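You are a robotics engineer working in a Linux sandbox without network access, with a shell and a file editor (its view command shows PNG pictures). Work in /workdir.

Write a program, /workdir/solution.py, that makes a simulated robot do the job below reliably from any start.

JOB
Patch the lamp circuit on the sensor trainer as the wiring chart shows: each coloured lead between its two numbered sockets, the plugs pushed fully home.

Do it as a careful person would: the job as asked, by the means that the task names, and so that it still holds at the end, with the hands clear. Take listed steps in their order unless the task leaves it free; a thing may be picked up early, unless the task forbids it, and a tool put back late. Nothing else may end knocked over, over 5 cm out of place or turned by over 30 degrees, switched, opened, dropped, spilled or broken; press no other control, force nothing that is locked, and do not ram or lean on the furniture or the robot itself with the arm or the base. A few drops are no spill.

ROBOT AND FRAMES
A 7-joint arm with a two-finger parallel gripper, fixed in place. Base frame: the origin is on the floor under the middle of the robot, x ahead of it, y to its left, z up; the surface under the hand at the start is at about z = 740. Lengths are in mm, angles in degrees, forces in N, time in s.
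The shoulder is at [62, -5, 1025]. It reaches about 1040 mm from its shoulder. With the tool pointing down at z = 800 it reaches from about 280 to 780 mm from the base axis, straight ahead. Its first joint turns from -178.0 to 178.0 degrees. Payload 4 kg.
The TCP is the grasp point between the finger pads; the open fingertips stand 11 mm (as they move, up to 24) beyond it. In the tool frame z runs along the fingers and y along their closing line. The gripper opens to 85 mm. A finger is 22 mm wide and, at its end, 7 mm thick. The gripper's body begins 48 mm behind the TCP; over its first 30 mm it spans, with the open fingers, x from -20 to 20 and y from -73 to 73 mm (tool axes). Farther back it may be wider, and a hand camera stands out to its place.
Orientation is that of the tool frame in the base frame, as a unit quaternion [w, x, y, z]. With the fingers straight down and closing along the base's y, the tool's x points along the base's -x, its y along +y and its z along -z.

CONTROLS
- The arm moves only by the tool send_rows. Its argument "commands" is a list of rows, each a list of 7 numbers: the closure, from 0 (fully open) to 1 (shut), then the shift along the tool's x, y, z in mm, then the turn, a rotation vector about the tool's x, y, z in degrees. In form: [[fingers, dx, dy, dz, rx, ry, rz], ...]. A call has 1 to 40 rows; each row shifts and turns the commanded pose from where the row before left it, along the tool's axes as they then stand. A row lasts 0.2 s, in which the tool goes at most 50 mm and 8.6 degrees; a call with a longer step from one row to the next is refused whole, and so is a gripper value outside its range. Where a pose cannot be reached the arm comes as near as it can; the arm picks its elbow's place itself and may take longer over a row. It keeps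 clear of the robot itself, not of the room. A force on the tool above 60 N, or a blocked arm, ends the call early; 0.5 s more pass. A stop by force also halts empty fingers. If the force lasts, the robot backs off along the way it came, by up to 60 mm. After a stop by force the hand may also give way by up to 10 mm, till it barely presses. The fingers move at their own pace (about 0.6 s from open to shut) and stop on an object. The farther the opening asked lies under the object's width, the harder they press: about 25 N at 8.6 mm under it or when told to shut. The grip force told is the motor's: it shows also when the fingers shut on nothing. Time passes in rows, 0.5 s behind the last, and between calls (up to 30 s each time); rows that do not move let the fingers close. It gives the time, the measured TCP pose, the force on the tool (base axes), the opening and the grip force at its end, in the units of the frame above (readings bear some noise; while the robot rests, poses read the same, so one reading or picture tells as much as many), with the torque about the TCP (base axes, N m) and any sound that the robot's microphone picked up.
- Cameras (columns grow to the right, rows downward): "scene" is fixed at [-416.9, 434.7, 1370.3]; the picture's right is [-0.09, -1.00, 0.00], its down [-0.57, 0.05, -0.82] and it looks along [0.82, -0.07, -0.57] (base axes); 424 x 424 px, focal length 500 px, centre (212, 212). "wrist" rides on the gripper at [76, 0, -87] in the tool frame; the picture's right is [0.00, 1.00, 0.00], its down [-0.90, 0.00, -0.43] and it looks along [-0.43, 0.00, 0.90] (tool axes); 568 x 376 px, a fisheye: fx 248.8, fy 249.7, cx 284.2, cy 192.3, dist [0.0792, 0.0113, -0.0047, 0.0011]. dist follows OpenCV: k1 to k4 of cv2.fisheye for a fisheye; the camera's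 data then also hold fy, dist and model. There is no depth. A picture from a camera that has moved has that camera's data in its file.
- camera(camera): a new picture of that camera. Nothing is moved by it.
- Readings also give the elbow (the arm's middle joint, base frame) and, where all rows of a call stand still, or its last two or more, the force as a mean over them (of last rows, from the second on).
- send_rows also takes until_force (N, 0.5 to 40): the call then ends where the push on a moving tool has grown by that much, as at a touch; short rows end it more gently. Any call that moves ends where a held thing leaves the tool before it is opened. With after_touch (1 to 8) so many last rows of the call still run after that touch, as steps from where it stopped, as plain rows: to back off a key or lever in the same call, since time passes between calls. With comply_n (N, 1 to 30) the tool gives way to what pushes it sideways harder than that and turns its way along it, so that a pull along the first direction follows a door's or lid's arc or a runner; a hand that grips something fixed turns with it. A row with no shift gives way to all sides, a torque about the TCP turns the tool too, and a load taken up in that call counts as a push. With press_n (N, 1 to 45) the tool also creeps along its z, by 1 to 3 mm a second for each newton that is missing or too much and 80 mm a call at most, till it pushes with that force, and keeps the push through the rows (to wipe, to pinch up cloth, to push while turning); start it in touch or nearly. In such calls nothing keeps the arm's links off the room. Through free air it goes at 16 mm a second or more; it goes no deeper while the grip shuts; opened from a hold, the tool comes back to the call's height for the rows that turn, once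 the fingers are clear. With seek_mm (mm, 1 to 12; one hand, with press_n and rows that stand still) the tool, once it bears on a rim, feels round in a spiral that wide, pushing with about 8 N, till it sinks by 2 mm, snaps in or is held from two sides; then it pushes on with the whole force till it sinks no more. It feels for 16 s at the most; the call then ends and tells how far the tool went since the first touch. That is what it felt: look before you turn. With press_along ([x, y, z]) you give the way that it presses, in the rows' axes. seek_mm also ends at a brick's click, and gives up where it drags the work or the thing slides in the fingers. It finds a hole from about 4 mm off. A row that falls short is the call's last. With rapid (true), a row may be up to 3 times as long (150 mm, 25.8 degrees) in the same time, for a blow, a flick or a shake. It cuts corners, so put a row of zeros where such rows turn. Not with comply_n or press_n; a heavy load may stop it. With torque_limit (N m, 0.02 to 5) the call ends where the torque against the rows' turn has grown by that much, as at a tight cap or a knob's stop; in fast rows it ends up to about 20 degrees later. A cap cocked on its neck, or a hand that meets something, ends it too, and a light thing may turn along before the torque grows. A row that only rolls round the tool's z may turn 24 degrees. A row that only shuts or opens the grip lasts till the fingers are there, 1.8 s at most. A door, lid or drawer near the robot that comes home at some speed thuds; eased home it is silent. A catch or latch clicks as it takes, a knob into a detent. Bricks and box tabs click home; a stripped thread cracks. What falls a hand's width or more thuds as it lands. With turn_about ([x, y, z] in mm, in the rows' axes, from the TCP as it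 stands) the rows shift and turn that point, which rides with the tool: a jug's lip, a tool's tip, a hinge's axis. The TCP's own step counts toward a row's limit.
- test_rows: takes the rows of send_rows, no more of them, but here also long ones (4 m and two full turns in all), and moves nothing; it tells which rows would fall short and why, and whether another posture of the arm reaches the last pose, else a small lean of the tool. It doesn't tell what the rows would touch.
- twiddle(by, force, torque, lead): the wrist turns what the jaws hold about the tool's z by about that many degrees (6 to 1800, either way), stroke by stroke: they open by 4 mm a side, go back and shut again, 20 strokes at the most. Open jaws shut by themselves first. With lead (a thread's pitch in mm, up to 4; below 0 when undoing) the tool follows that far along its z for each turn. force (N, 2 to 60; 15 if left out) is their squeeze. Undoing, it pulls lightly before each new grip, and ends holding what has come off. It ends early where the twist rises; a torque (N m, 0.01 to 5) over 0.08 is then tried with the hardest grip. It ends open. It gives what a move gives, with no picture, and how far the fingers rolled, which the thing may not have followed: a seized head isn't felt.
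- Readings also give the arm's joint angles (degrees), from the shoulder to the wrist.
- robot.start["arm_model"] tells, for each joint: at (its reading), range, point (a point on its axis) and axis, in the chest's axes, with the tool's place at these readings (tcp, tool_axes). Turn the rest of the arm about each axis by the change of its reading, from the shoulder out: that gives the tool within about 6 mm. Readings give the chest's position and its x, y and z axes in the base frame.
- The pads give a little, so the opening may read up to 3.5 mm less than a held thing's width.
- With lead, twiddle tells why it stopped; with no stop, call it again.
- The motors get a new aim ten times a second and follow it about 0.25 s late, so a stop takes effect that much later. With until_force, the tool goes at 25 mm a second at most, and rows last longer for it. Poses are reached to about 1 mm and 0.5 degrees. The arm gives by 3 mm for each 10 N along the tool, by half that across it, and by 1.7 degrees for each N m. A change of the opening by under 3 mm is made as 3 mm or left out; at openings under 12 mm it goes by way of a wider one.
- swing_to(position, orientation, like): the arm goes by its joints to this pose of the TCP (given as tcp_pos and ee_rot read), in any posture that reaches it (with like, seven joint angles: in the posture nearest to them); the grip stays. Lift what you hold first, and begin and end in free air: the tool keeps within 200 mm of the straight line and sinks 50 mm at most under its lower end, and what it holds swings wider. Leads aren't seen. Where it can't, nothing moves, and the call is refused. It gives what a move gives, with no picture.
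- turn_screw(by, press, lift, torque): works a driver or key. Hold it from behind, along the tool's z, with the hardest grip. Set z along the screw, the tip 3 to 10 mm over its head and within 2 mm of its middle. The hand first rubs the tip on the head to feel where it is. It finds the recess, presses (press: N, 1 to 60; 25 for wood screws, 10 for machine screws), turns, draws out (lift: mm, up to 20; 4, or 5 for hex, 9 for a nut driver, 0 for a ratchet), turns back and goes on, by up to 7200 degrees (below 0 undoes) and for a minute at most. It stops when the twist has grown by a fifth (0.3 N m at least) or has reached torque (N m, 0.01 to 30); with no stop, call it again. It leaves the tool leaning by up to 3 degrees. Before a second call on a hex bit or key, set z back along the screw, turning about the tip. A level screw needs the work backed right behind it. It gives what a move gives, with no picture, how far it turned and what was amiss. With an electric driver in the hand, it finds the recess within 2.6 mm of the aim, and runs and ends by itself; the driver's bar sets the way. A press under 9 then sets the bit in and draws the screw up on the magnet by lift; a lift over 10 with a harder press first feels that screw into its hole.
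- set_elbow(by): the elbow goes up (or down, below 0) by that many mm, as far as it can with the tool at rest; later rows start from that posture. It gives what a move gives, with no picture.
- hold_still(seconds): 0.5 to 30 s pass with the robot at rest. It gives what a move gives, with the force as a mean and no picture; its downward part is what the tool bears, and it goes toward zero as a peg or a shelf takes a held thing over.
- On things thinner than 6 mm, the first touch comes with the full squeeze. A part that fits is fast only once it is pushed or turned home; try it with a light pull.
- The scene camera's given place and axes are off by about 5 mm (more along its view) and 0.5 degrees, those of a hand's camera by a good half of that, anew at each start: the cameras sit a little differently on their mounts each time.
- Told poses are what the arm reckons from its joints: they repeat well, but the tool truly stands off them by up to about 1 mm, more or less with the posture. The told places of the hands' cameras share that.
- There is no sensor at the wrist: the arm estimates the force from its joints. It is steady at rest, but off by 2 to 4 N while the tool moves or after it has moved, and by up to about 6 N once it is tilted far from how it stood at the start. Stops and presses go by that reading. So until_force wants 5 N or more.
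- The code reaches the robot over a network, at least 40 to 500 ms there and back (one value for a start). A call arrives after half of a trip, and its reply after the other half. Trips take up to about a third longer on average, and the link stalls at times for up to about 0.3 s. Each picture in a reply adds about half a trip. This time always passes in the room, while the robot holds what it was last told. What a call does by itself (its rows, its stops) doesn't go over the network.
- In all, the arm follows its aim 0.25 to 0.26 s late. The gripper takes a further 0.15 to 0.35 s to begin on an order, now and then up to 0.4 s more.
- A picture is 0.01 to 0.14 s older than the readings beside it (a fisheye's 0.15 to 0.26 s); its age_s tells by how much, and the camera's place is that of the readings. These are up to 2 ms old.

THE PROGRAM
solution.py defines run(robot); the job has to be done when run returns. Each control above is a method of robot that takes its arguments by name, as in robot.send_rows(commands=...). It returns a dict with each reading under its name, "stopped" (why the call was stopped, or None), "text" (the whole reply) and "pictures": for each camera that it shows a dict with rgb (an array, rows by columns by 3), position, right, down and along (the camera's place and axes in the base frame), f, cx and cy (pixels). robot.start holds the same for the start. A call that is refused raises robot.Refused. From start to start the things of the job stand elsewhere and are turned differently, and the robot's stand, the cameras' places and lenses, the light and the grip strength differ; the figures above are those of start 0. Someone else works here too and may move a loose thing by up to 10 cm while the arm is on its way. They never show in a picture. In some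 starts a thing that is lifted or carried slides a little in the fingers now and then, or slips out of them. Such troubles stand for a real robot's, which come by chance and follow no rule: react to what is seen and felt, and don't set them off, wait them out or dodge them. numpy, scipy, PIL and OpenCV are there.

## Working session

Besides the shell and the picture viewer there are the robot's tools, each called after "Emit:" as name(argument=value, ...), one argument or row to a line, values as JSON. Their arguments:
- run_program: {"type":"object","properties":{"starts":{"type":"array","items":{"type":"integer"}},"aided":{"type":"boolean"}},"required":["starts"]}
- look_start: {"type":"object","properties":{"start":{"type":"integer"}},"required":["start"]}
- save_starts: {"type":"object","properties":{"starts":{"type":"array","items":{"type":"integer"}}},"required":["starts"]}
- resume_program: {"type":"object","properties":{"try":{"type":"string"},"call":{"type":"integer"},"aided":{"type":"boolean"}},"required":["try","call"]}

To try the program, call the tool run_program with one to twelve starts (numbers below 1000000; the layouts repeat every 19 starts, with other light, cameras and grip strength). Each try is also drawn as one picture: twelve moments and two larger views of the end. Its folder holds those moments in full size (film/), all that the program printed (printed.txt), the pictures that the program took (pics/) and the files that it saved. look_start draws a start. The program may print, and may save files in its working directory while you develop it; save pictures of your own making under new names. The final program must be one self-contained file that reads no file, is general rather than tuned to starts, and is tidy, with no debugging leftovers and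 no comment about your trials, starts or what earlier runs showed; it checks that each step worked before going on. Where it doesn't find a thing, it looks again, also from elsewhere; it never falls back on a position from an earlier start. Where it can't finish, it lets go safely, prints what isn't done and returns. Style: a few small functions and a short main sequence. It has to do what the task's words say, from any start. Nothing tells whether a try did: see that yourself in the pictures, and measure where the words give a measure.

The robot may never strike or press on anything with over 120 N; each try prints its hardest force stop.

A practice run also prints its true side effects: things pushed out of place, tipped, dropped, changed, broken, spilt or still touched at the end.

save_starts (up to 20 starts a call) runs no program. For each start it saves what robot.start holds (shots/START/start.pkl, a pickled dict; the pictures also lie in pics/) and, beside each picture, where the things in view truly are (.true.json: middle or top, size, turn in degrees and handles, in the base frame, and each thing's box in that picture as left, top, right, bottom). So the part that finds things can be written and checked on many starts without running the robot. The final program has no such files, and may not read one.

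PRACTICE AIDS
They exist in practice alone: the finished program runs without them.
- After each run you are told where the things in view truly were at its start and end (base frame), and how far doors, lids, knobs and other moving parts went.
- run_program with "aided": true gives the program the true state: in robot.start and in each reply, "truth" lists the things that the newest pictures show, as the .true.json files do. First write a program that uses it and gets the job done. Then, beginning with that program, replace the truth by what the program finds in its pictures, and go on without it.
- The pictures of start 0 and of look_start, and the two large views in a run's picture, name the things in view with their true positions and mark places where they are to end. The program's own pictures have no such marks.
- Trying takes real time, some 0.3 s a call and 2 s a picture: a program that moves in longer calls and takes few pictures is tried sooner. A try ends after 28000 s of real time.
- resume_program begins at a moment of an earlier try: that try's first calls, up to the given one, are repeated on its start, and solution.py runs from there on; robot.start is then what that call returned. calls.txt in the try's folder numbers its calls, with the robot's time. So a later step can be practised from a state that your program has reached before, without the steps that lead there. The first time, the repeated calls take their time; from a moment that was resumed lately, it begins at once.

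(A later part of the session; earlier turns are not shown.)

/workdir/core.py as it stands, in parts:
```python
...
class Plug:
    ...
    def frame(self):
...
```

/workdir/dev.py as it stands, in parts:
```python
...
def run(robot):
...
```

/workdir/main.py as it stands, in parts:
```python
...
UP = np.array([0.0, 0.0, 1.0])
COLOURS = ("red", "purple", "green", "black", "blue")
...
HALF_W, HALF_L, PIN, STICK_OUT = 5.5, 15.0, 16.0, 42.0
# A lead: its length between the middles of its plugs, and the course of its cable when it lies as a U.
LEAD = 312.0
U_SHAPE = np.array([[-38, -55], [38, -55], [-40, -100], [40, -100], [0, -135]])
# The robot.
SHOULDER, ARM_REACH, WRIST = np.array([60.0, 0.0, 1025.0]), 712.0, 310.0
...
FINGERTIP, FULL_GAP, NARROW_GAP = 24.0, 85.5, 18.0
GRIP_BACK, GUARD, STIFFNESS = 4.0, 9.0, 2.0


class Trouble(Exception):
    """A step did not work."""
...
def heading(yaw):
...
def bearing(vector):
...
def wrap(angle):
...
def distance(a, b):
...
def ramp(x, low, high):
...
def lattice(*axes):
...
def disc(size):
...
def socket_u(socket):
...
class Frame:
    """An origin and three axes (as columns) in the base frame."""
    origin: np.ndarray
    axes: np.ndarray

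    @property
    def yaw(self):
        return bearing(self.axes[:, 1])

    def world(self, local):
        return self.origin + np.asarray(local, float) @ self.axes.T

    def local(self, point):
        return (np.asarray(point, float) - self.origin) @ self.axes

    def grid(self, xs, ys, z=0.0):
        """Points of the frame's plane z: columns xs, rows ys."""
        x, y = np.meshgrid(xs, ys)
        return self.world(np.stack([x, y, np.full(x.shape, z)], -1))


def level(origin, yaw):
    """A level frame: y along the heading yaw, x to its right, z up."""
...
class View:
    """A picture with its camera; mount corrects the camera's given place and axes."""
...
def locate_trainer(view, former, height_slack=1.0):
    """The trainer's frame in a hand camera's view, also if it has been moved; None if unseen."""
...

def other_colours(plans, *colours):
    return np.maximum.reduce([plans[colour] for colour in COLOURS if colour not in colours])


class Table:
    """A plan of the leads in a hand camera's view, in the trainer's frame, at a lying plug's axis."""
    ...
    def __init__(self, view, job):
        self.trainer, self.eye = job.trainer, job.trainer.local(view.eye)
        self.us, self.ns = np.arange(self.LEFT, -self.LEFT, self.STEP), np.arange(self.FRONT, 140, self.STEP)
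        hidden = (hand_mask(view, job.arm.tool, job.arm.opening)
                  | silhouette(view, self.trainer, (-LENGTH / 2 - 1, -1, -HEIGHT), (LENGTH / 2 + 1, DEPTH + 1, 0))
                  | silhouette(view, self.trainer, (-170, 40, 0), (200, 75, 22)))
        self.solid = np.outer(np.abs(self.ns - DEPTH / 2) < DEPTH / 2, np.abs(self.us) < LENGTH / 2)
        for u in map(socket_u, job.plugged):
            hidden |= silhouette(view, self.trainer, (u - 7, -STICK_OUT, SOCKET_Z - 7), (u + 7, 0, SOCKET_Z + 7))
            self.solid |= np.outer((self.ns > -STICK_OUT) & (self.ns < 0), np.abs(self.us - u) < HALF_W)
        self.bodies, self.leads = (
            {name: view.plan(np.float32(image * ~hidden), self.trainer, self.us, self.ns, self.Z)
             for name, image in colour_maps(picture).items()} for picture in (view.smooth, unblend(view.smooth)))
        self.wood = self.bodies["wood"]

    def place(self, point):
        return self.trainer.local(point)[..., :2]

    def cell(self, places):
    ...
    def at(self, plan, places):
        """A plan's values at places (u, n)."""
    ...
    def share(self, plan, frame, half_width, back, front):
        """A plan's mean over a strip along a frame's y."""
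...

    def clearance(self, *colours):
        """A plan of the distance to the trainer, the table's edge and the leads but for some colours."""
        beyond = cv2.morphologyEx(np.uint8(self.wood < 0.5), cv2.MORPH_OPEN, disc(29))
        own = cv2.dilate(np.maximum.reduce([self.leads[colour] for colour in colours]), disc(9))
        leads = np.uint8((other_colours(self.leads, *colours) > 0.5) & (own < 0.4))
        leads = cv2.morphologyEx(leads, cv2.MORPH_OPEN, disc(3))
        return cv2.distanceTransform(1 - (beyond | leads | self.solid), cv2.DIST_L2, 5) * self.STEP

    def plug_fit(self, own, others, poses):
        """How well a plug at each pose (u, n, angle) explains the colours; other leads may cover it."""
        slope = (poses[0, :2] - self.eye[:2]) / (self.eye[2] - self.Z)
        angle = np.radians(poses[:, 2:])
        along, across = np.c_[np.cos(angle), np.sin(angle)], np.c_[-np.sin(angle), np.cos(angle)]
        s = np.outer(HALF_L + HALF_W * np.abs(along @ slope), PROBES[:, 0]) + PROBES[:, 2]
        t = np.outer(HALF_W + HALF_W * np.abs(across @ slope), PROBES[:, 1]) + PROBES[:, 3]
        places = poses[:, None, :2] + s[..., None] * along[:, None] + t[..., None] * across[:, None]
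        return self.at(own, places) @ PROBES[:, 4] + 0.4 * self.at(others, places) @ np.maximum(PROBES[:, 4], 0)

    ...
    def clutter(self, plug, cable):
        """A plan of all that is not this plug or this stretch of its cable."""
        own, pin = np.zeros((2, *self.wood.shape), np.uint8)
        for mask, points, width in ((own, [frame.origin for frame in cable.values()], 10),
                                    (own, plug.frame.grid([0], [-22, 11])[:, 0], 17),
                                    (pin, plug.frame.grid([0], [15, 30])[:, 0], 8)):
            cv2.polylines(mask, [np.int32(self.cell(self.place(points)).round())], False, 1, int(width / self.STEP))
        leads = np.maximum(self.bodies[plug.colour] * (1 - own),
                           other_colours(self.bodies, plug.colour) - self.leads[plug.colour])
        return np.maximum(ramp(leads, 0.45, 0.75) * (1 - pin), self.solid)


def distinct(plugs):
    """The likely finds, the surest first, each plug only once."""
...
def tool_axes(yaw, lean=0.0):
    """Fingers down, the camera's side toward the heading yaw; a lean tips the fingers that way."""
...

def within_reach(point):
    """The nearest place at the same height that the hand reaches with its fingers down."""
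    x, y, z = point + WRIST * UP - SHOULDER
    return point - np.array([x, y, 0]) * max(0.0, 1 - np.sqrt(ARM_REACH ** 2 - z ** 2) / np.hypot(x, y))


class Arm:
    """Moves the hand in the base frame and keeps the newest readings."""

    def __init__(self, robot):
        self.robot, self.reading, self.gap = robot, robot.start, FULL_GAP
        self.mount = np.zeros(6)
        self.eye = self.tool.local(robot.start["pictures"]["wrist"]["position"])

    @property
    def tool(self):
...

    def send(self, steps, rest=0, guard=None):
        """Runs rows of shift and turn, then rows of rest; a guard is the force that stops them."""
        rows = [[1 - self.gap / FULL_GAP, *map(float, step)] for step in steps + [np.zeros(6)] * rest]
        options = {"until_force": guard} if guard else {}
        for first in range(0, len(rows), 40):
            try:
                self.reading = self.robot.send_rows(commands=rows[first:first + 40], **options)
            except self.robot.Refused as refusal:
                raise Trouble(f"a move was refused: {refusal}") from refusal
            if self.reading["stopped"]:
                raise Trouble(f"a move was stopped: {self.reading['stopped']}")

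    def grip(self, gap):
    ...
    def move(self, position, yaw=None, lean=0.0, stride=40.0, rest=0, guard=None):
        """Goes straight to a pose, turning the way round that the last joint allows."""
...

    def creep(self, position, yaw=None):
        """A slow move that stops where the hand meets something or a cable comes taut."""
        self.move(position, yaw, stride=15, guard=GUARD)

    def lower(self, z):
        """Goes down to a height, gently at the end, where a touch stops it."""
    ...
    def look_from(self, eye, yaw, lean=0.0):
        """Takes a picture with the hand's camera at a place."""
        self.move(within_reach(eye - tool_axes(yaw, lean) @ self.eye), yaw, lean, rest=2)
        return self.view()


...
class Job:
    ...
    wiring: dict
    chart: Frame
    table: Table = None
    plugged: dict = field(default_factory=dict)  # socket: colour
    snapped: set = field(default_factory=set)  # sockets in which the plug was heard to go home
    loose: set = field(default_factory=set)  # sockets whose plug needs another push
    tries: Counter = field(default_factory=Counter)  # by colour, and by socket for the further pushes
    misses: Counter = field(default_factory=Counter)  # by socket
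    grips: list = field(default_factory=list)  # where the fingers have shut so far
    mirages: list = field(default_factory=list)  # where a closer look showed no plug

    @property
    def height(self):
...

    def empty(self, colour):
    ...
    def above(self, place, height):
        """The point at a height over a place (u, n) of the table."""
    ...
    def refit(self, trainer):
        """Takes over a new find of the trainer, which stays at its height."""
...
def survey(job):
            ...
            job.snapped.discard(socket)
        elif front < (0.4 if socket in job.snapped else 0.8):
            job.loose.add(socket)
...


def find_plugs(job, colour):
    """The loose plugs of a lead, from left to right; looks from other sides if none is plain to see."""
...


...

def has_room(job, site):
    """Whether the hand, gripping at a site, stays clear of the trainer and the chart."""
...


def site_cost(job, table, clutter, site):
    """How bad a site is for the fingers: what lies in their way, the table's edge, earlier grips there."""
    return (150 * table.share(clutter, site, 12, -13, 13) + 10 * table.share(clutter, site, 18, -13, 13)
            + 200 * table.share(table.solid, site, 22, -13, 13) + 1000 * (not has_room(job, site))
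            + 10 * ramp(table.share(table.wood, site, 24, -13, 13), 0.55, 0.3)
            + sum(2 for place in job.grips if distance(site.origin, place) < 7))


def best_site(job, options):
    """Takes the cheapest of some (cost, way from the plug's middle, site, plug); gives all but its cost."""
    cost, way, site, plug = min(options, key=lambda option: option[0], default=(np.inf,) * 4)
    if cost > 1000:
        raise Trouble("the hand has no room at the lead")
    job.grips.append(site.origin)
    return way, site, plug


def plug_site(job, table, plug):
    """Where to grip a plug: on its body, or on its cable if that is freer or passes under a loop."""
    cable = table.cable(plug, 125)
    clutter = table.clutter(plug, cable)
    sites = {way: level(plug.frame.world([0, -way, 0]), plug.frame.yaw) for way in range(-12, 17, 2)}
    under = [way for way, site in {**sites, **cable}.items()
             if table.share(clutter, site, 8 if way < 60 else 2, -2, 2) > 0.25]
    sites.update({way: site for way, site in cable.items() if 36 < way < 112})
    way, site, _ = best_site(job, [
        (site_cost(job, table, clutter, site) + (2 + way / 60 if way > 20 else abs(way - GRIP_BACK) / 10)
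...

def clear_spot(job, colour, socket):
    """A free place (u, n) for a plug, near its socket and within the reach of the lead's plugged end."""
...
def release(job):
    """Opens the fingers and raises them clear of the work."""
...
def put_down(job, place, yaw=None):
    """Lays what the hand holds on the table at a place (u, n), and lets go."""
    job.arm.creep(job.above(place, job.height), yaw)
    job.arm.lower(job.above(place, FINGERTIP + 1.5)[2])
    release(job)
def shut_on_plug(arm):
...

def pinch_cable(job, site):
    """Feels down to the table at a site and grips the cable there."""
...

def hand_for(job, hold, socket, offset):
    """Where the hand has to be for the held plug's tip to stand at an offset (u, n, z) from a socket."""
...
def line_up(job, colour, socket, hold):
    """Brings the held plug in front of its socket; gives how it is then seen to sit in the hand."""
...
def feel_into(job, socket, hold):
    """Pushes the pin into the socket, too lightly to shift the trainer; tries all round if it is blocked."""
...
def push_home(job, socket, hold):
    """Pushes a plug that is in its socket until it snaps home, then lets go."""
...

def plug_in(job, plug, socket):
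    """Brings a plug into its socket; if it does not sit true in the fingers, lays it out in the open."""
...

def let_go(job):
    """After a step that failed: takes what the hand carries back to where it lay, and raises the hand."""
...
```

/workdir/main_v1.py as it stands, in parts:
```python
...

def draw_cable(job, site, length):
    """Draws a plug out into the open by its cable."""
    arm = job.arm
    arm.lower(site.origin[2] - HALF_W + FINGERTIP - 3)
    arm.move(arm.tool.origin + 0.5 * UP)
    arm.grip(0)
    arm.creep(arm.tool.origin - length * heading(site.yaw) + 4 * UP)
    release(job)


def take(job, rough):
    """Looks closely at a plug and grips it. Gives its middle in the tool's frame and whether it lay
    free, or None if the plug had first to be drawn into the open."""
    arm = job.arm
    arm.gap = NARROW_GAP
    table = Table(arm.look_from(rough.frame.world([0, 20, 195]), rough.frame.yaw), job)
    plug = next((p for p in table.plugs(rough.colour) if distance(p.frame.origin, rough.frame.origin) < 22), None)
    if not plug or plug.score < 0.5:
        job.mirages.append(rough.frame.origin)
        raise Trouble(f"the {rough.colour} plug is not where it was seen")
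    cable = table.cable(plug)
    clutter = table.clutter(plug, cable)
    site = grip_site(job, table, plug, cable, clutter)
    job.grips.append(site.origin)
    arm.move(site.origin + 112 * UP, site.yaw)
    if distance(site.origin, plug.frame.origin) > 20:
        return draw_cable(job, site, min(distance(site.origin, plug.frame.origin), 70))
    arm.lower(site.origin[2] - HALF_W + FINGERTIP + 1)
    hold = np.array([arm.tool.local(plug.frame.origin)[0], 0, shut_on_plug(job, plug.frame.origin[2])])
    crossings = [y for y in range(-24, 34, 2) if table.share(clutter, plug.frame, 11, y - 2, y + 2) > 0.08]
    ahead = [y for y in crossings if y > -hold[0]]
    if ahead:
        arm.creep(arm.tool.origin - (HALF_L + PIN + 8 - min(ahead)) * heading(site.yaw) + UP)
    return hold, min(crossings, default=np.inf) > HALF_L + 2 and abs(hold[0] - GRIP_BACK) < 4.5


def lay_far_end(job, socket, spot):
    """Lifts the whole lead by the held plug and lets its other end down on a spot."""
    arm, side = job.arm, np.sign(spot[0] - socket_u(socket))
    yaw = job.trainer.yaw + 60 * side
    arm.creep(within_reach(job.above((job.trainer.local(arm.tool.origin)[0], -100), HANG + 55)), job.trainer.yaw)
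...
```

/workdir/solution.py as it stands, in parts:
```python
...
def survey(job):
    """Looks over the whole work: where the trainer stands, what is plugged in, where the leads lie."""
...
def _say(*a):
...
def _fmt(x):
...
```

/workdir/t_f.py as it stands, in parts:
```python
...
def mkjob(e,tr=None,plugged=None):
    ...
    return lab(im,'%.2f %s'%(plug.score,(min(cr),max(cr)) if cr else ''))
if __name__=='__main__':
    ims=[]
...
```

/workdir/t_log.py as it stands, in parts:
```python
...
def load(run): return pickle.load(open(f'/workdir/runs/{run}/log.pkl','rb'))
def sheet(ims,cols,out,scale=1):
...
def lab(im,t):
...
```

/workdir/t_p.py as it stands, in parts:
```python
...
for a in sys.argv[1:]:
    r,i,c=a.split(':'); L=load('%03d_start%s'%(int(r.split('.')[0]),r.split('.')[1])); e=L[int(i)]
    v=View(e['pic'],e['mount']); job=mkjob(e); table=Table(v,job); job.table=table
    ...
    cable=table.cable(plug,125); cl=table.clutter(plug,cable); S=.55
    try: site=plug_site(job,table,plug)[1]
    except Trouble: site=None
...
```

View /workdir/v/s.png

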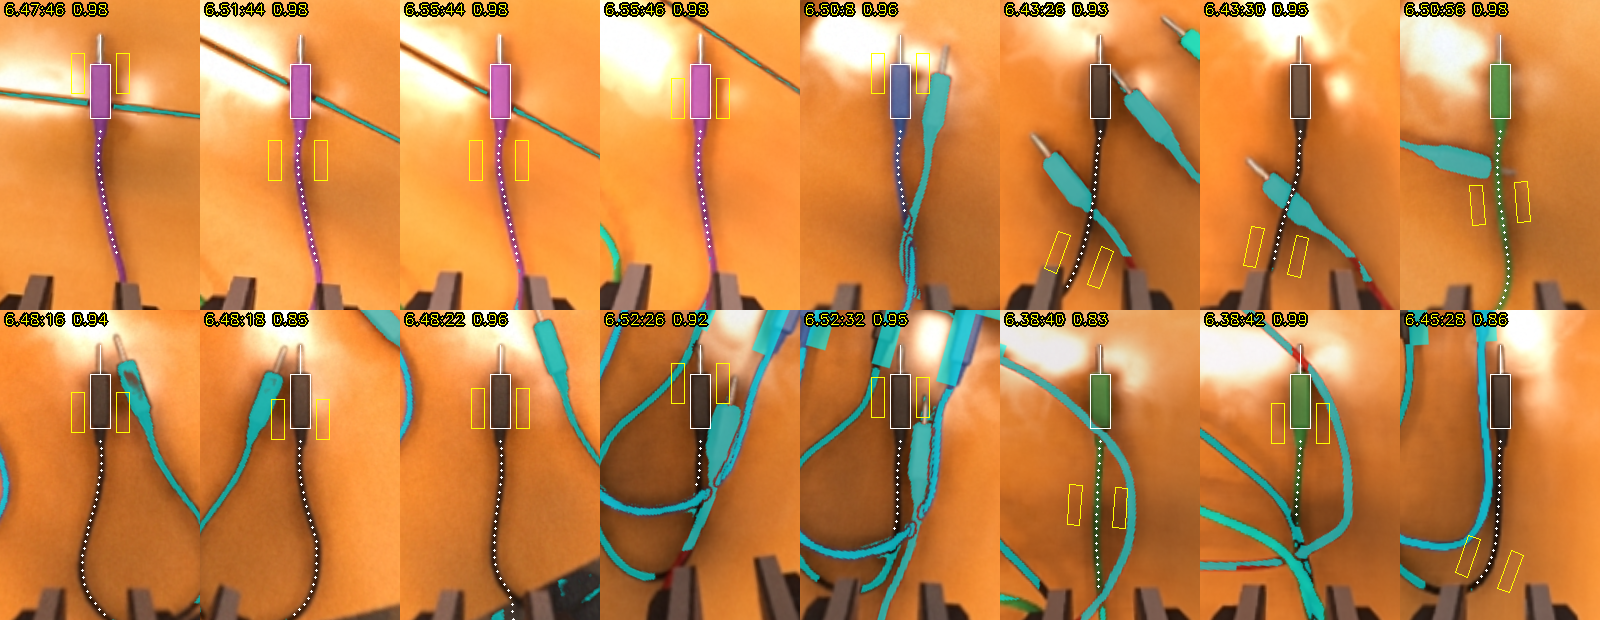

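```bash
cd /workdir && cp main.py main_v2.py && python3 - <<'E'
s=open('main.py').read()
def rep(a,b,cnt=1):
    global s
    assert s.count(a)>=1, a
    s=s.replace(a,b,cnt)
def between(a,b,new):
    global s
    i=s.index(a); j=s.index(b,i); s=s[:i]+new+s[j:]

between("# A lead: its length","# The robot.",'''# A lead that hangs from one plug: the hand's height, yaw and lean, and how far from it (u, n) the far end lands.
HANG_HEIGHT, HANG_YAW, HANG_LEAN, LANDING = 372.0, 30.0, 25.0, np.array([40.0, -10.0])
''')
between("def within_reach(point):","class Arm:",'''def within_reach(point, yaw=0.0, lean=0.0):
    """The nearest place at the same height that the hand reaches."""
    x, y, z = point - WRIST * tool_axes(yaw, lean)[:, 2] - SHOULDER
    return point - np.array([x, y, 0]) * max(0.0, 1 - np.sqrt(ARM_REACH ** 2 - z ** 2) / np.hypot(x, y))


''')
between("    @property\n    def holds_cable","    def send(","")
rep('''    def creep(self, position, yaw=None):
        """A slow move that stops where the hand meets something or a cable comes taut."""
        self.move(position, yaw, stride=15, guard=GUARD)''','''    def creep(self, position, yaw=None, lean=0.0):
        """A slow move that stops where the hand meets something or a cable comes taut."""
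        self.move(position, yaw, lean, stride=15, guard=GUARD)''')
rep("self.move(within_reach(eye - tool_axes(yaw, lean) @ self.eye), yaw, lean, rest=2)","self.move(within_reach(eye - tool_axes(yaw, lean) @ self.eye, yaw, lean), yaw, lean, rest=2)")
# table: plugged leads can only be near their loops
rep('''        self.wood = self.bodies["wood"]
''','''        self.wood = self.bodies["wood"]
        for colour, (left, right) in job.wiring.items():
            if not job.empty(colour):
                self.leads[colour][:, (self.us < socket_u(left) - 60) | (self.us > socket_u(right) + 60)] = 0
''')
between("    def clearance(self, *colours):","    def plug_fit(",'''    def clearance(self, colour):
        """A plan of the distance to the trainer, the table's edge and the leads but for one."""
        beyond = cv2.morphologyEx(np.uint8(self.wood < 0.5), cv2.MORPH_OPEN, disc(29))
        leads = (other_colours(self.leads, colour) > 0.5) & (cv2.dilate(self.leads[colour], disc(9)) < 0.4)
        leads = cv2.morphologyEx(np.uint8(leads), cv2.MORPH_OPEN, disc(3))
        return cv2.distanceTransform(1 - (beyond | leads | self.solid), cv2.DIST_L2, 5) * self.STEP

''')
rep('''def other_colours(plans, *colours):
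    return np.maximum.reduce([plans[colour] for colour in COLOURS if colour not in colours])''','''def other_colours(plans, colour):
    return np.maximum.reduce([plans[other] for other in COLOURS if other != colour])''')
rep('''        leads = np.maximum(self.bodies[plug.colour] * (1 - own),
                           other_colours(self.bodies, plug.colour) - self.leads[plug.colour])
''','''        cables = cv2.GaussianBlur(ramp(self.bodies["black"], 0.45, 0.75), (0, 0), 1.5 / self.STEP)
        bodies = {**self.bodies, "black": cv2.dilate(ramp(cables, 0.56, 0.7), disc(3))}  # without the table's seams
        leads = np.maximum(bodies[plug.colour] * (1 - own), other_colours(bodies, plug.colour) - self.leads[plug.colour])
''')
rep('''    grips: list = field(default_factory=list)  # where the fingers have shut so far
''','''    sought: list = field(default_factory=list)  # where plugs were gone for since a plug was last taken
    grips: list = field(default_factory=list)  # where the fingers have shut since then
''')
rep("elif front < (0.4 if socket in job.snapped else 0.8):","elif front < (0.75 if socket in job.snapped else 0.85):")
between("def find_plugs(job, colour):","def has_room(job, site):",'''def loose_plugs(job, table, colour):
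    """The plugs of a lead that a plan shows, but for those that a closer look has ruled out."""
    return [plug for plug in table.plugs(colour)
            if plug.score > 0.7 or all(distance(plug.frame.origin, place) > 10 for place in job.mirages)]


def find_plugs(job, colour):
    """The loose plugs of a lead, the surest first; looks from other sides while one is missing."""
    plugs, count = loose_plugs(job, job.table, colour), len(job.empty(colour))
    for eye in ((260, -60, 230), (-220, -40, 230), (0, -140, 220)):
        if sum(plug.score > SURE for plug in plugs) < count:
            view = job.arm.look_from(job.trainer.world(eye), job.trainer.yaw, 5)
            plugs = distinct(plugs + loose_plugs(job, Table(view, job), colour))
    if not plugs:
        raise Trouble(f"no loose {colour} plug is seen")
    return plugs[:1] + [plug for plug in plugs[1:count] if plug.score > SURE]


def look_closely(job, rough):
    """Looks down on a plug; gives that view's plan and the plug's exact place."""
    job.arm.gap = NARROW_GAP
    table = Table(job.arm.look_from(rough.frame.world([0, 20, 200]), rough.frame.yaw), job)
    plugs = [plug for plug in table.plugs(rough.colour) if plug.score > 0.62]
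    plug = min(plugs, key=lambda plug: distance(plug.frame.origin, rough.frame.origin), default=None)
    if not plug or distance(plug.frame.origin, rough.frame.origin) > 22:
        job.mirages.append(rough.frame.origin)
        raise Trouble(f"the {rough.colour} plug is not where it was seen")
    return table, plug


# ------------------------------------------------------------------- planning

def next_lead(job):
    """The lead to work on: from left to right, so that the loops leave the table free on their right."""
    order = sorted(job.wiring, key=job.wiring.get)
    return next((colour for colour in order if job.empty(colour) and job.tries[colour] < 12), None)


def loop_depth(sockets, places):
    """How far places (u, n) lie within the loop that a lead makes between two sockets; below 0 outside."""
    left, right = map(socket_u, sockets)
    half, angle = (right - left) / 2, np.linspace(0, np.pi, 40)
    loop = np.c_[left + half + half * np.cos(angle), (half / 2 - 170) * np.abs(np.sin(angle)) ** 0.6]
    return np.array([cv2.pointPolygonTest(np.float32(loop), (float(u), float(n)), True) for u, n in places])


def in_the_way(job, colour):
    """Another loose lead with a plug that this one's loop would bury, or None."""
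    for other in sorted(job.wiring, key=job.wiring.get):
        if other != colour and len(job.empty(other)) == 2 and job.tries[other] < 5:
            places = [job.table.place(plug.frame.origin)
                      for plug in loose_plugs(job, job.table, other)[:2] if plug.score > SURE]
            if (loop_depth(job.wiring[colour], places) > -20).any():
                return other
    return None


def choose_plug(job, plugs):
    """The plug of a lead to take: the left one, unless the other is freer. Gives it and the side on which
    the rest of the lead lies when its pin points ahead: 1 right, -1 left."""
    table, options = job.table, []
    clearance = table.clearance(plugs[0].colour)
    ahead = bearing(sum(heading(plug.frame.yaw) for plug in plugs))
    for plug, other in zip(plugs, plugs[::-1]):
        rest = other.frame if other is not plug else [*table.cable(plug, 200).values()][-1]
        side = 1 if level(plug.frame.origin, ahead).local(rest.origin)[0] > -5 else -1
        room = table.at(clearance, table.place(plug.frame.grid([0], [-15, -4, 7]))).min()
        failed = sum(distance(plug.frame.origin, place) < 20 for place in job.sought)
        options.append((3 * ramp(room, 16, 4) + 4 * (not has_room(job, plug.frame)) + 2 * failed - side, plug, side))
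    return min(options, key=lambda option: option[0])[1:]


def landing_spot(job, colour, far):
    """Where (u, n) a lead's far end is to be laid before its left plug goes in; None if it may stay,
    because it lies clear and will be dragged over free table only."""
    table, tail = job.table, np.array([socket_u(job.wiring[colour][0]), -STICK_OUT])
    clearance = table.clearance(colour)
    if far and abs(wrap(far.frame.yaw - job.trainer.yaw)) < 110:
        chord = table.place(far.frame.origin) - tail
        room = table.at(clearance, tail + np.outer(np.linspace(1, min(1, 0.58 + 53 / np.hypot(*chord)), 40), chord))
        if chord[0] > 70 and room.min() > 7 and room[-1] > 16:
            return None
    spots = tail + lattice(np.arange(60, 160, 6.0), np.arange(-150, -30, 6.0))
    costs = 3 * ramp(table.at(clearance, spots), 55, 10) + distance(spots, tail + [125, -72]) / 100
    return spots[costs.argmin()]


def parking_place(job, colour):
    """A free place (u, n) between the plugs of a lead that is laid aside, where no loop will come."""
    table, places = job.table, lattice(np.arange(-360, 441, 8.0), np.arange(-200, -59, 8.0))
    clearance, costs = table.clearance(colour), distance(places, [0, -100]) / 200
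    for end in ([-45, 0], [45, 0]):
        room = table.at(clearance, places[:, None] + end + np.array([[0, -15], [0, 5], [0, 25]])).min(1)
        buried = np.max([loop_depth(job.wiring[other], places + end) for other in job.wiring], 0)
        beyond = [distance(point, within_reach(point)) for point in (job.above(p + end, 140) for p in places)]
        costs += 3 * ramp(room, 45, 5) + 4 * ramp(buried, -50, -15) + np.array(beyond) / 15
    cable = table.at(clearance, places[:, None] + np.array([[-45, -50], [45, -50], [-30, -95], [30, -95]]))
    return places[np.argmin(costs + 1.5 * ramp(cable, 20, 0).mean(1))]


''')
between("def site_cost(","def clear_spot(",'''def site_cost(job, table, clutter, site):
    """How bad a site is for the fingers: what lies in their way, the table's edge, failed grips there."""
    leads, bulky = clutter
    return (150 * table.share(leads, site, 12, -13, 13) + 10 * table.share(leads, site, 18, -13, 13)
            + 150 * table.share(bulky, site, 17, -13, 13) + 200 * table.share(table.solid, site, 22, -13, 13)
            + 10 * ramp(table.share(table.wood, site, 24, -13, 13), 0.55, 0.3) + 1000 * (not has_room(job, site))
            + sum(4 for place in job.grips if distance(site.origin, place) < 7))


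def grip_site(job, table, plug):
    """Where to grip a plug: on its body, or on its cable if that is freer. Gives the way from the plug's
    middle, the site, and the places along the plug where something lies across it."""
    cable = table.cable(plug, 125)
    leads = table.clutter(plug, cable)
    clutter = leads, cv2.morphologyEx(np.float32(leads), cv2.MORPH_OPEN, disc(9))
    sites = {way: level(plug.frame.world([0, -way, 0]), plug.frame.yaw) for way in range(-12, 17, 2)}
    sites.update({way: site for way, site in cable.items() if 36 < way < 112})
    costs = {way: site_cost(job, table, clutter, site) + (3 + way / 60 if way > 20 else abs(way - GRIP_BACK) / 10)
             for way, site in sites.items()}
    way = min(costs, key=costs.get)
    if costs[way] > 1000:
        raise Trouble(f"the hand has no room at the {plug.colour} plug")
    return way, sites[way], [y for y in range(-24, 34, 2) if table.share(leads, plug.frame, 11, y - 2, y + 2) > 0.08]


''')
rep("    job.arm.creep(job.above(place, job.height), yaw)\n","    job.arm.creep(job.above(place, min(job.height, 100)), yaw)\n")
between("def pinch_cable(job, site):","def hand_for(",'''def draw_cable(job, site, length):
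    """Feels down to the table at a site, pinches the cable there and draws its plug out into the open."""
    arm = job.arm
    arm.lower(job.above((0, 0), FINGERTIP - 3)[2])
    arm.move(arm.tool.origin + 0.5 * UP)
    arm.grip(0)
    if not 1.0 < arm.opening < 4.6:
        raise Trouble(f"the fingers shut on {arm.opening} mm, not on one cable")
    arm.move(arm.tool.origin - length * heading(site.yaw) + 4 * UP, stride=15, guard=6)
    release(job)


def take(job, rough):
    """Looks closely at a plug, grips it and lifts it. Gives its middle in the tool's frame and whether
    it lay free, or None if it could only be drawn into the open by its cable."""
    arm = job.arm
    job.sought.append(rough.frame.origin)
    table, plug = look_closely(job, rough)
    way, site, crossings = grip_site(job, table, plug)
    job.grips.append(site.origin)
    arm.move(site.origin + 112 * UP, site.yaw)
    if way > 20:
        return draw_cable(job, site, min(way, 70))
    arm.lower(job.above((0, 0), FINGERTIP + 1)[2])
    shut_on_plug(arm)
    hold = np.array([arm.tool.local(plug.frame.origin)[0], 0, job.height - max(arm.opening / 2, HALF_W)])
    ahead = [y for y in crossings if y > -way]
    if ahead:
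        arm.creep(arm.tool.origin - (HALF_L + PIN + 8 - min(ahead)) * heading(site.yaw) + UP)
    u, n = table.place(arm.tool.origin)
    arm.creep(job.above((u, n), 100))
    if n > -40:
        arm.creep(job.above((u, -70), 100))
    return hold, min(crossings, default=np.inf) > HALF_L + 2 and abs(way - GRIP_BACK) < 4.5


def lay_far_end(job, spot, side):
    """Lifts the whole lead by the held plug, and lets its other end down on a spot (u, n)."""
    arm, yaw = job.arm, job.trainer.yaw + side * HANG_YAW
    (u, n), over = job.table.place(arm.tool.origin), spot - LANDING * [side, 1]
    for place, height in (((u, min(n, -100)), HANG_HEIGHT), (over, HANG_HEIGHT), (over, HANG_HEIGHT - 120)):
        arm.creep(within_reach(job.above(place, height), yaw, HANG_LEAN), yaw, HANG_LEAN)
        if not arm.holds_plug:
            raise Trouble("the plug has slipped out of the fingers")


def lay_aside(job, plug, side):
    """Takes a loose lead by a plug and lays it out on a free part of the table."""
    place, half = parking_place(job, plug.colour), np.array([45 * side, 0])
    if take(job, plug):
        lay_far_end(job, place + half, side)
        put_down(job, place - half, job.trainer.yaw)
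        job.sought, job.grips = [], []


''')
between("def plug_in(job, plug, socket):","def let_go(job):",'''def plug_in(job, plug, socket, spot=None):
    """Brings a plug into its socket, after laying the lead's far end on a spot if one is given.
    A plug that does not sit true in the fingers is laid out in the open instead."""
    taken = take(job, plug)
    if not taken:
        return
    expected, lay_free = taken
    if spot is not None:
        lay_far_end(job, spot, 1)
    if lay_free:
        hold = line_up(job, plug.colour, socket, expected)
        if -4.8 < hold[0] - expected[0] < 2.2 and hold[0] > -2 and feel_into(job, socket, hold):
            job.plugged[socket] = plug.colour
            job.sought, job.grips, job.mirages = [], [], []
            return push_home(job, socket, hold)
        job.arm.creep(hand_for(job, hold, socket, [0, -25, 0]))
        job.arm.creep(hand_for(job, hold, socket, [0, -30, 50]))
    put_down(job, clear_spot(job, plug.colour, socket), job.trainer.yaw)
    job.sought, job.grips = [], []


def next_step(job, due):
    """Plugs in one end of the lead that is due, or first lays aside a lead that is in the way or lies badly."""
    colour = in_the_way(job, due) or due
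    job.tries[colour] += 1
    plugs, empty = find_plugs(job, colour), job.empty(colour)
    plug, side = choose_plug(job, plugs)
    if len(empty) == 1:
        plug_in(job, plug, empty[0])
    elif colour == due and side > 0:
        plug_in(job, plug, empty[0], landing_spot(job, colour, next((p for p in plugs if p is not plug), None)))
    else:
        lay_aside(job, plug, side)


''')
rep("GRIP_BACK, GUARD, STIFFNESS = 4.0, 9.0, 2.0\n","GRIP_BACK, GUARD, STIFFNESS = 4.0, 9.0, 2.0\n# The score from which a plug that is seen from afar is believed.\nSURE = 0.57\n")
open('main.py','w').write(s)
E
cat > mk.sh <<'E'
#!/bin/sh
cd /workdir
{ cat main.py; [ -n "$1" ] && cat "$1"; cat <<'X'
_LOUD = "begin calibrate survey put_down draw_cable lay_far_end lay_aside take line_up feel_into push_home push_again plug_in let_go"
_QUIET = "spot_trainer find_plugs in_the_way choose_plug landing_spot parking_place grip_site clear_spot plug_in_hand"
_VERBOSE = {"feel_into", "push_home", "lay_far_end", "draw_cable", "shut_on_plug"}
_CAP = 900
X
cat dev.py; } > solution.py
python3 -c "import solution"
E
./mk.sh
sed -i 's/plug_site/grip_site/' t_p.py
python3 t_p.py 6.47:46:purple 6.51:44:purple 6.55:44:purple 6.55:46:purple 6.50:8:blue 6.43:26:black 6.43:30:black 6.50:56:green 6.48:16:black 6.48:18:black 6.48:22:black 6.52:26:black 6.52:32:black 6.38:40:green 6.38:42:green 6.45:28:black
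```

```text
(no output)
```

View /workdir/v/s.png

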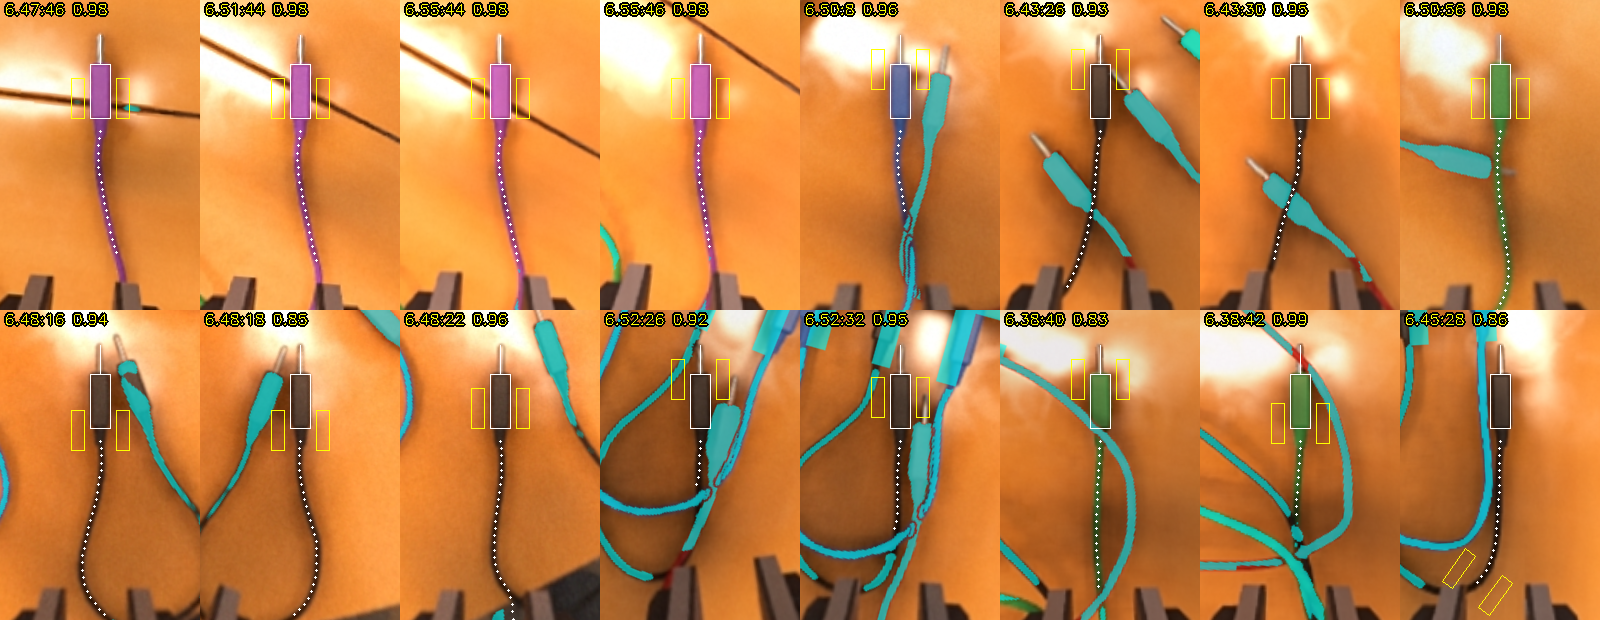

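```bash
cd /workdir && cat > t_q.py <<'E'
from t_f import *
import glob
def state(run,i):
    L=load(run); e=L[i]; v=View(e['pic'],e['mount']); tr=level(*e['tr']); f=locate_trainer(v,tr)
    job=mkjob(e); job.refit(f); job.table=Table(v,job); return v,job
def plan(run,i,S=1.9):
    v,job=state(run,i); due=next_lead(job); t=time.time()
    xs,ys=np.arange(-380,480,S),np.arange(90,-310,-S)
    im=v.plan(v.rgb,job.trainer,xs,ys,-58).copy()
    px=lambda p:tuple(int(x) for x in ((np.array(p)[:2]-[xs[0],ys[0]])/[S,-S]).round())
    txt=''
    if due:
        c=in_the_way(job,due) or due
        P=loose_plugs(job,job.table,c); P=P[:1]+[p for p in P[1:len(job.empty(c))] if p.score>SURE]
        txt=c+' '+' '.join('%.2f'%p.score for p in P)
        if P:
            plug,side=choose_plug(job,P); cv2.circle(im,px(job.table.place(plug.frame.origin)),11,(255,255,255),1); txt+=' s%d'%side
            if len(job.empty(c))==2:
                if c==due and side>0:
                    s=landing_spot(job,c,next((p for p in P if p is not plug),None))
                    if s is not None: cv2.drawMarker(im,px(s),(0,255,255),0,12,2)
                else:
                    s=parking_place(job,c)
                    for d in (-45,45): cv2.drawMarker(im,px(s+[d,0]),(0,0,255),0,12,2)
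    return lab(im,'%s:%d %s %.1fs'%(run[-2:],i,txt,time.time()-t))
if __name__=='__main__':
    ims=[]
    if len(sys.argv)==1:
        for r in sorted(glob.glob('runs/00[56]_*')):
            r=r[5:]; i=[e['kind'] for e in load(r)].index('survey'); ims.append(plan(r,i))
    for a in sys.argv[1:]:
        r,i=a.split(':'); ims.append(plan('%03d_start%s'%(int(r.split('.')[0]),r.split('.')[1]),int(i)))
    sheet(ims,4,'v/s.png')
E
python3 t_q.py
```

```text
(no output)
```

View /workdir/v/s.png

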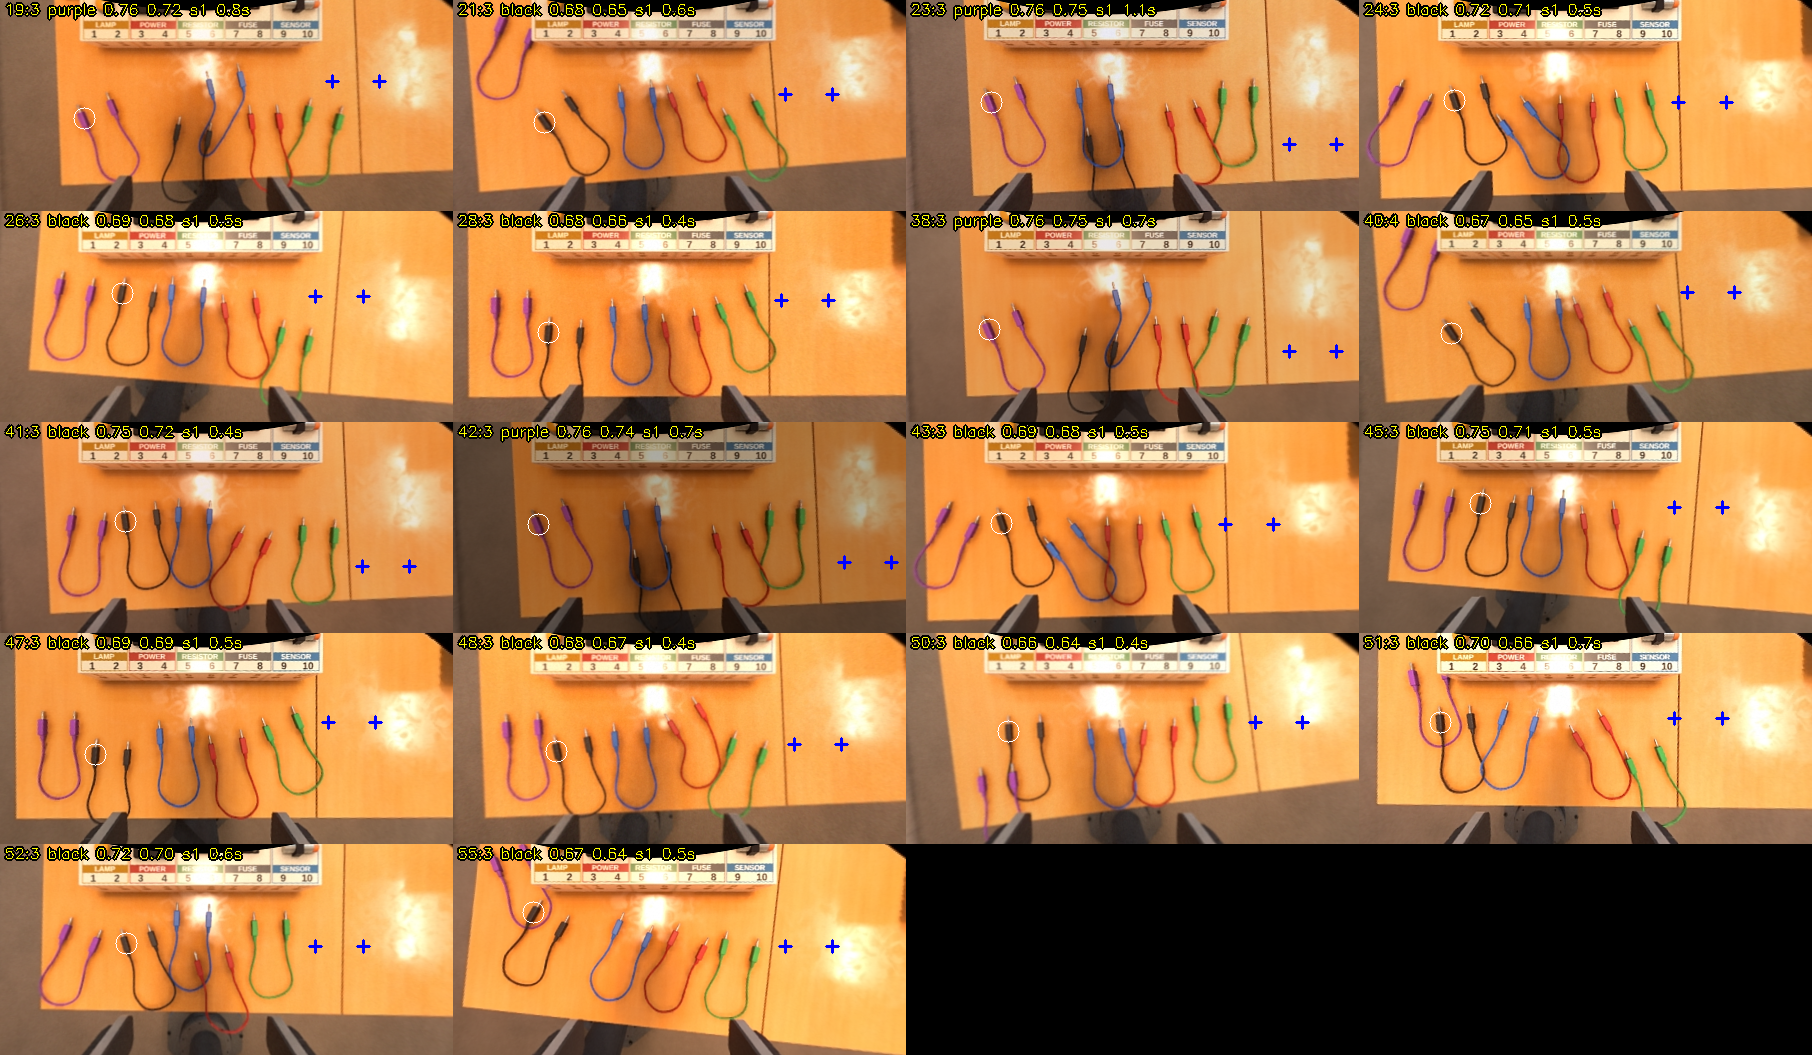

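```bash
cd /workdir && cat > exp1.py <<'E'


def work(job):
    global HANG_YAW, HANG_LEAN, HANG_HEIGHT, LANDING
    rng = np.random.default_rng(int(job.trainer.origin[0] * 100))
    sets = [(60.0, 0.0, 355.0, (45.0, 0.0)), (30.0, 25.0, 372.0, (40.0, -10.0)), (0.0, 30.0, 375.0, (25.0, -25.0))]
    survey(job)
    place = parking_place(job, "black") + [35, 0]
    place[1] = min(place[1], -100)
    for k, i in enumerate(rng.permutation(3)):
        try:
            HANG_YAW, HANG_LEAN, HANG_HEIGHT, l = sets[i]; LANDING = np.array(l)
            plugs = find_plugs(job, "black")
            plug, side = choose_plug(job, plugs)
            if k and len(plugs) == 2 and rng.random() < 0.3:
                plug, side = [p for p in plugs if p is not plug][0], -side
            half = np.array([45 * side, 0])
            if take(job, plug):
                lay_far_end(job, place + half, side)
                hand = job.table.place(job.arm.tool.origin)
                job.arm.robot.camera(camera="scene")
                put_down(job, place - half, job.trainer.yaw)
                job.sought, job.grips = [], []
                view = job.arm.look_from(job.trainer.world([place[0], place[1] - 10, 220]), job.trainer.yaw, 5)
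                P = Table(view, job).plugs("black")[:2]
                _say("RES", i, side, _fmt(place), _fmt(hand), _fmt(P), len(_LOG) - 1)
        except Trouble as trouble:
            print(trouble)
            let_go(job)
        survey(job)
E
./mk.sh exp1.py && sed -i 's/^_CAP = 900/_CAP = 420/' solution.py
```

```text
(no output)
```

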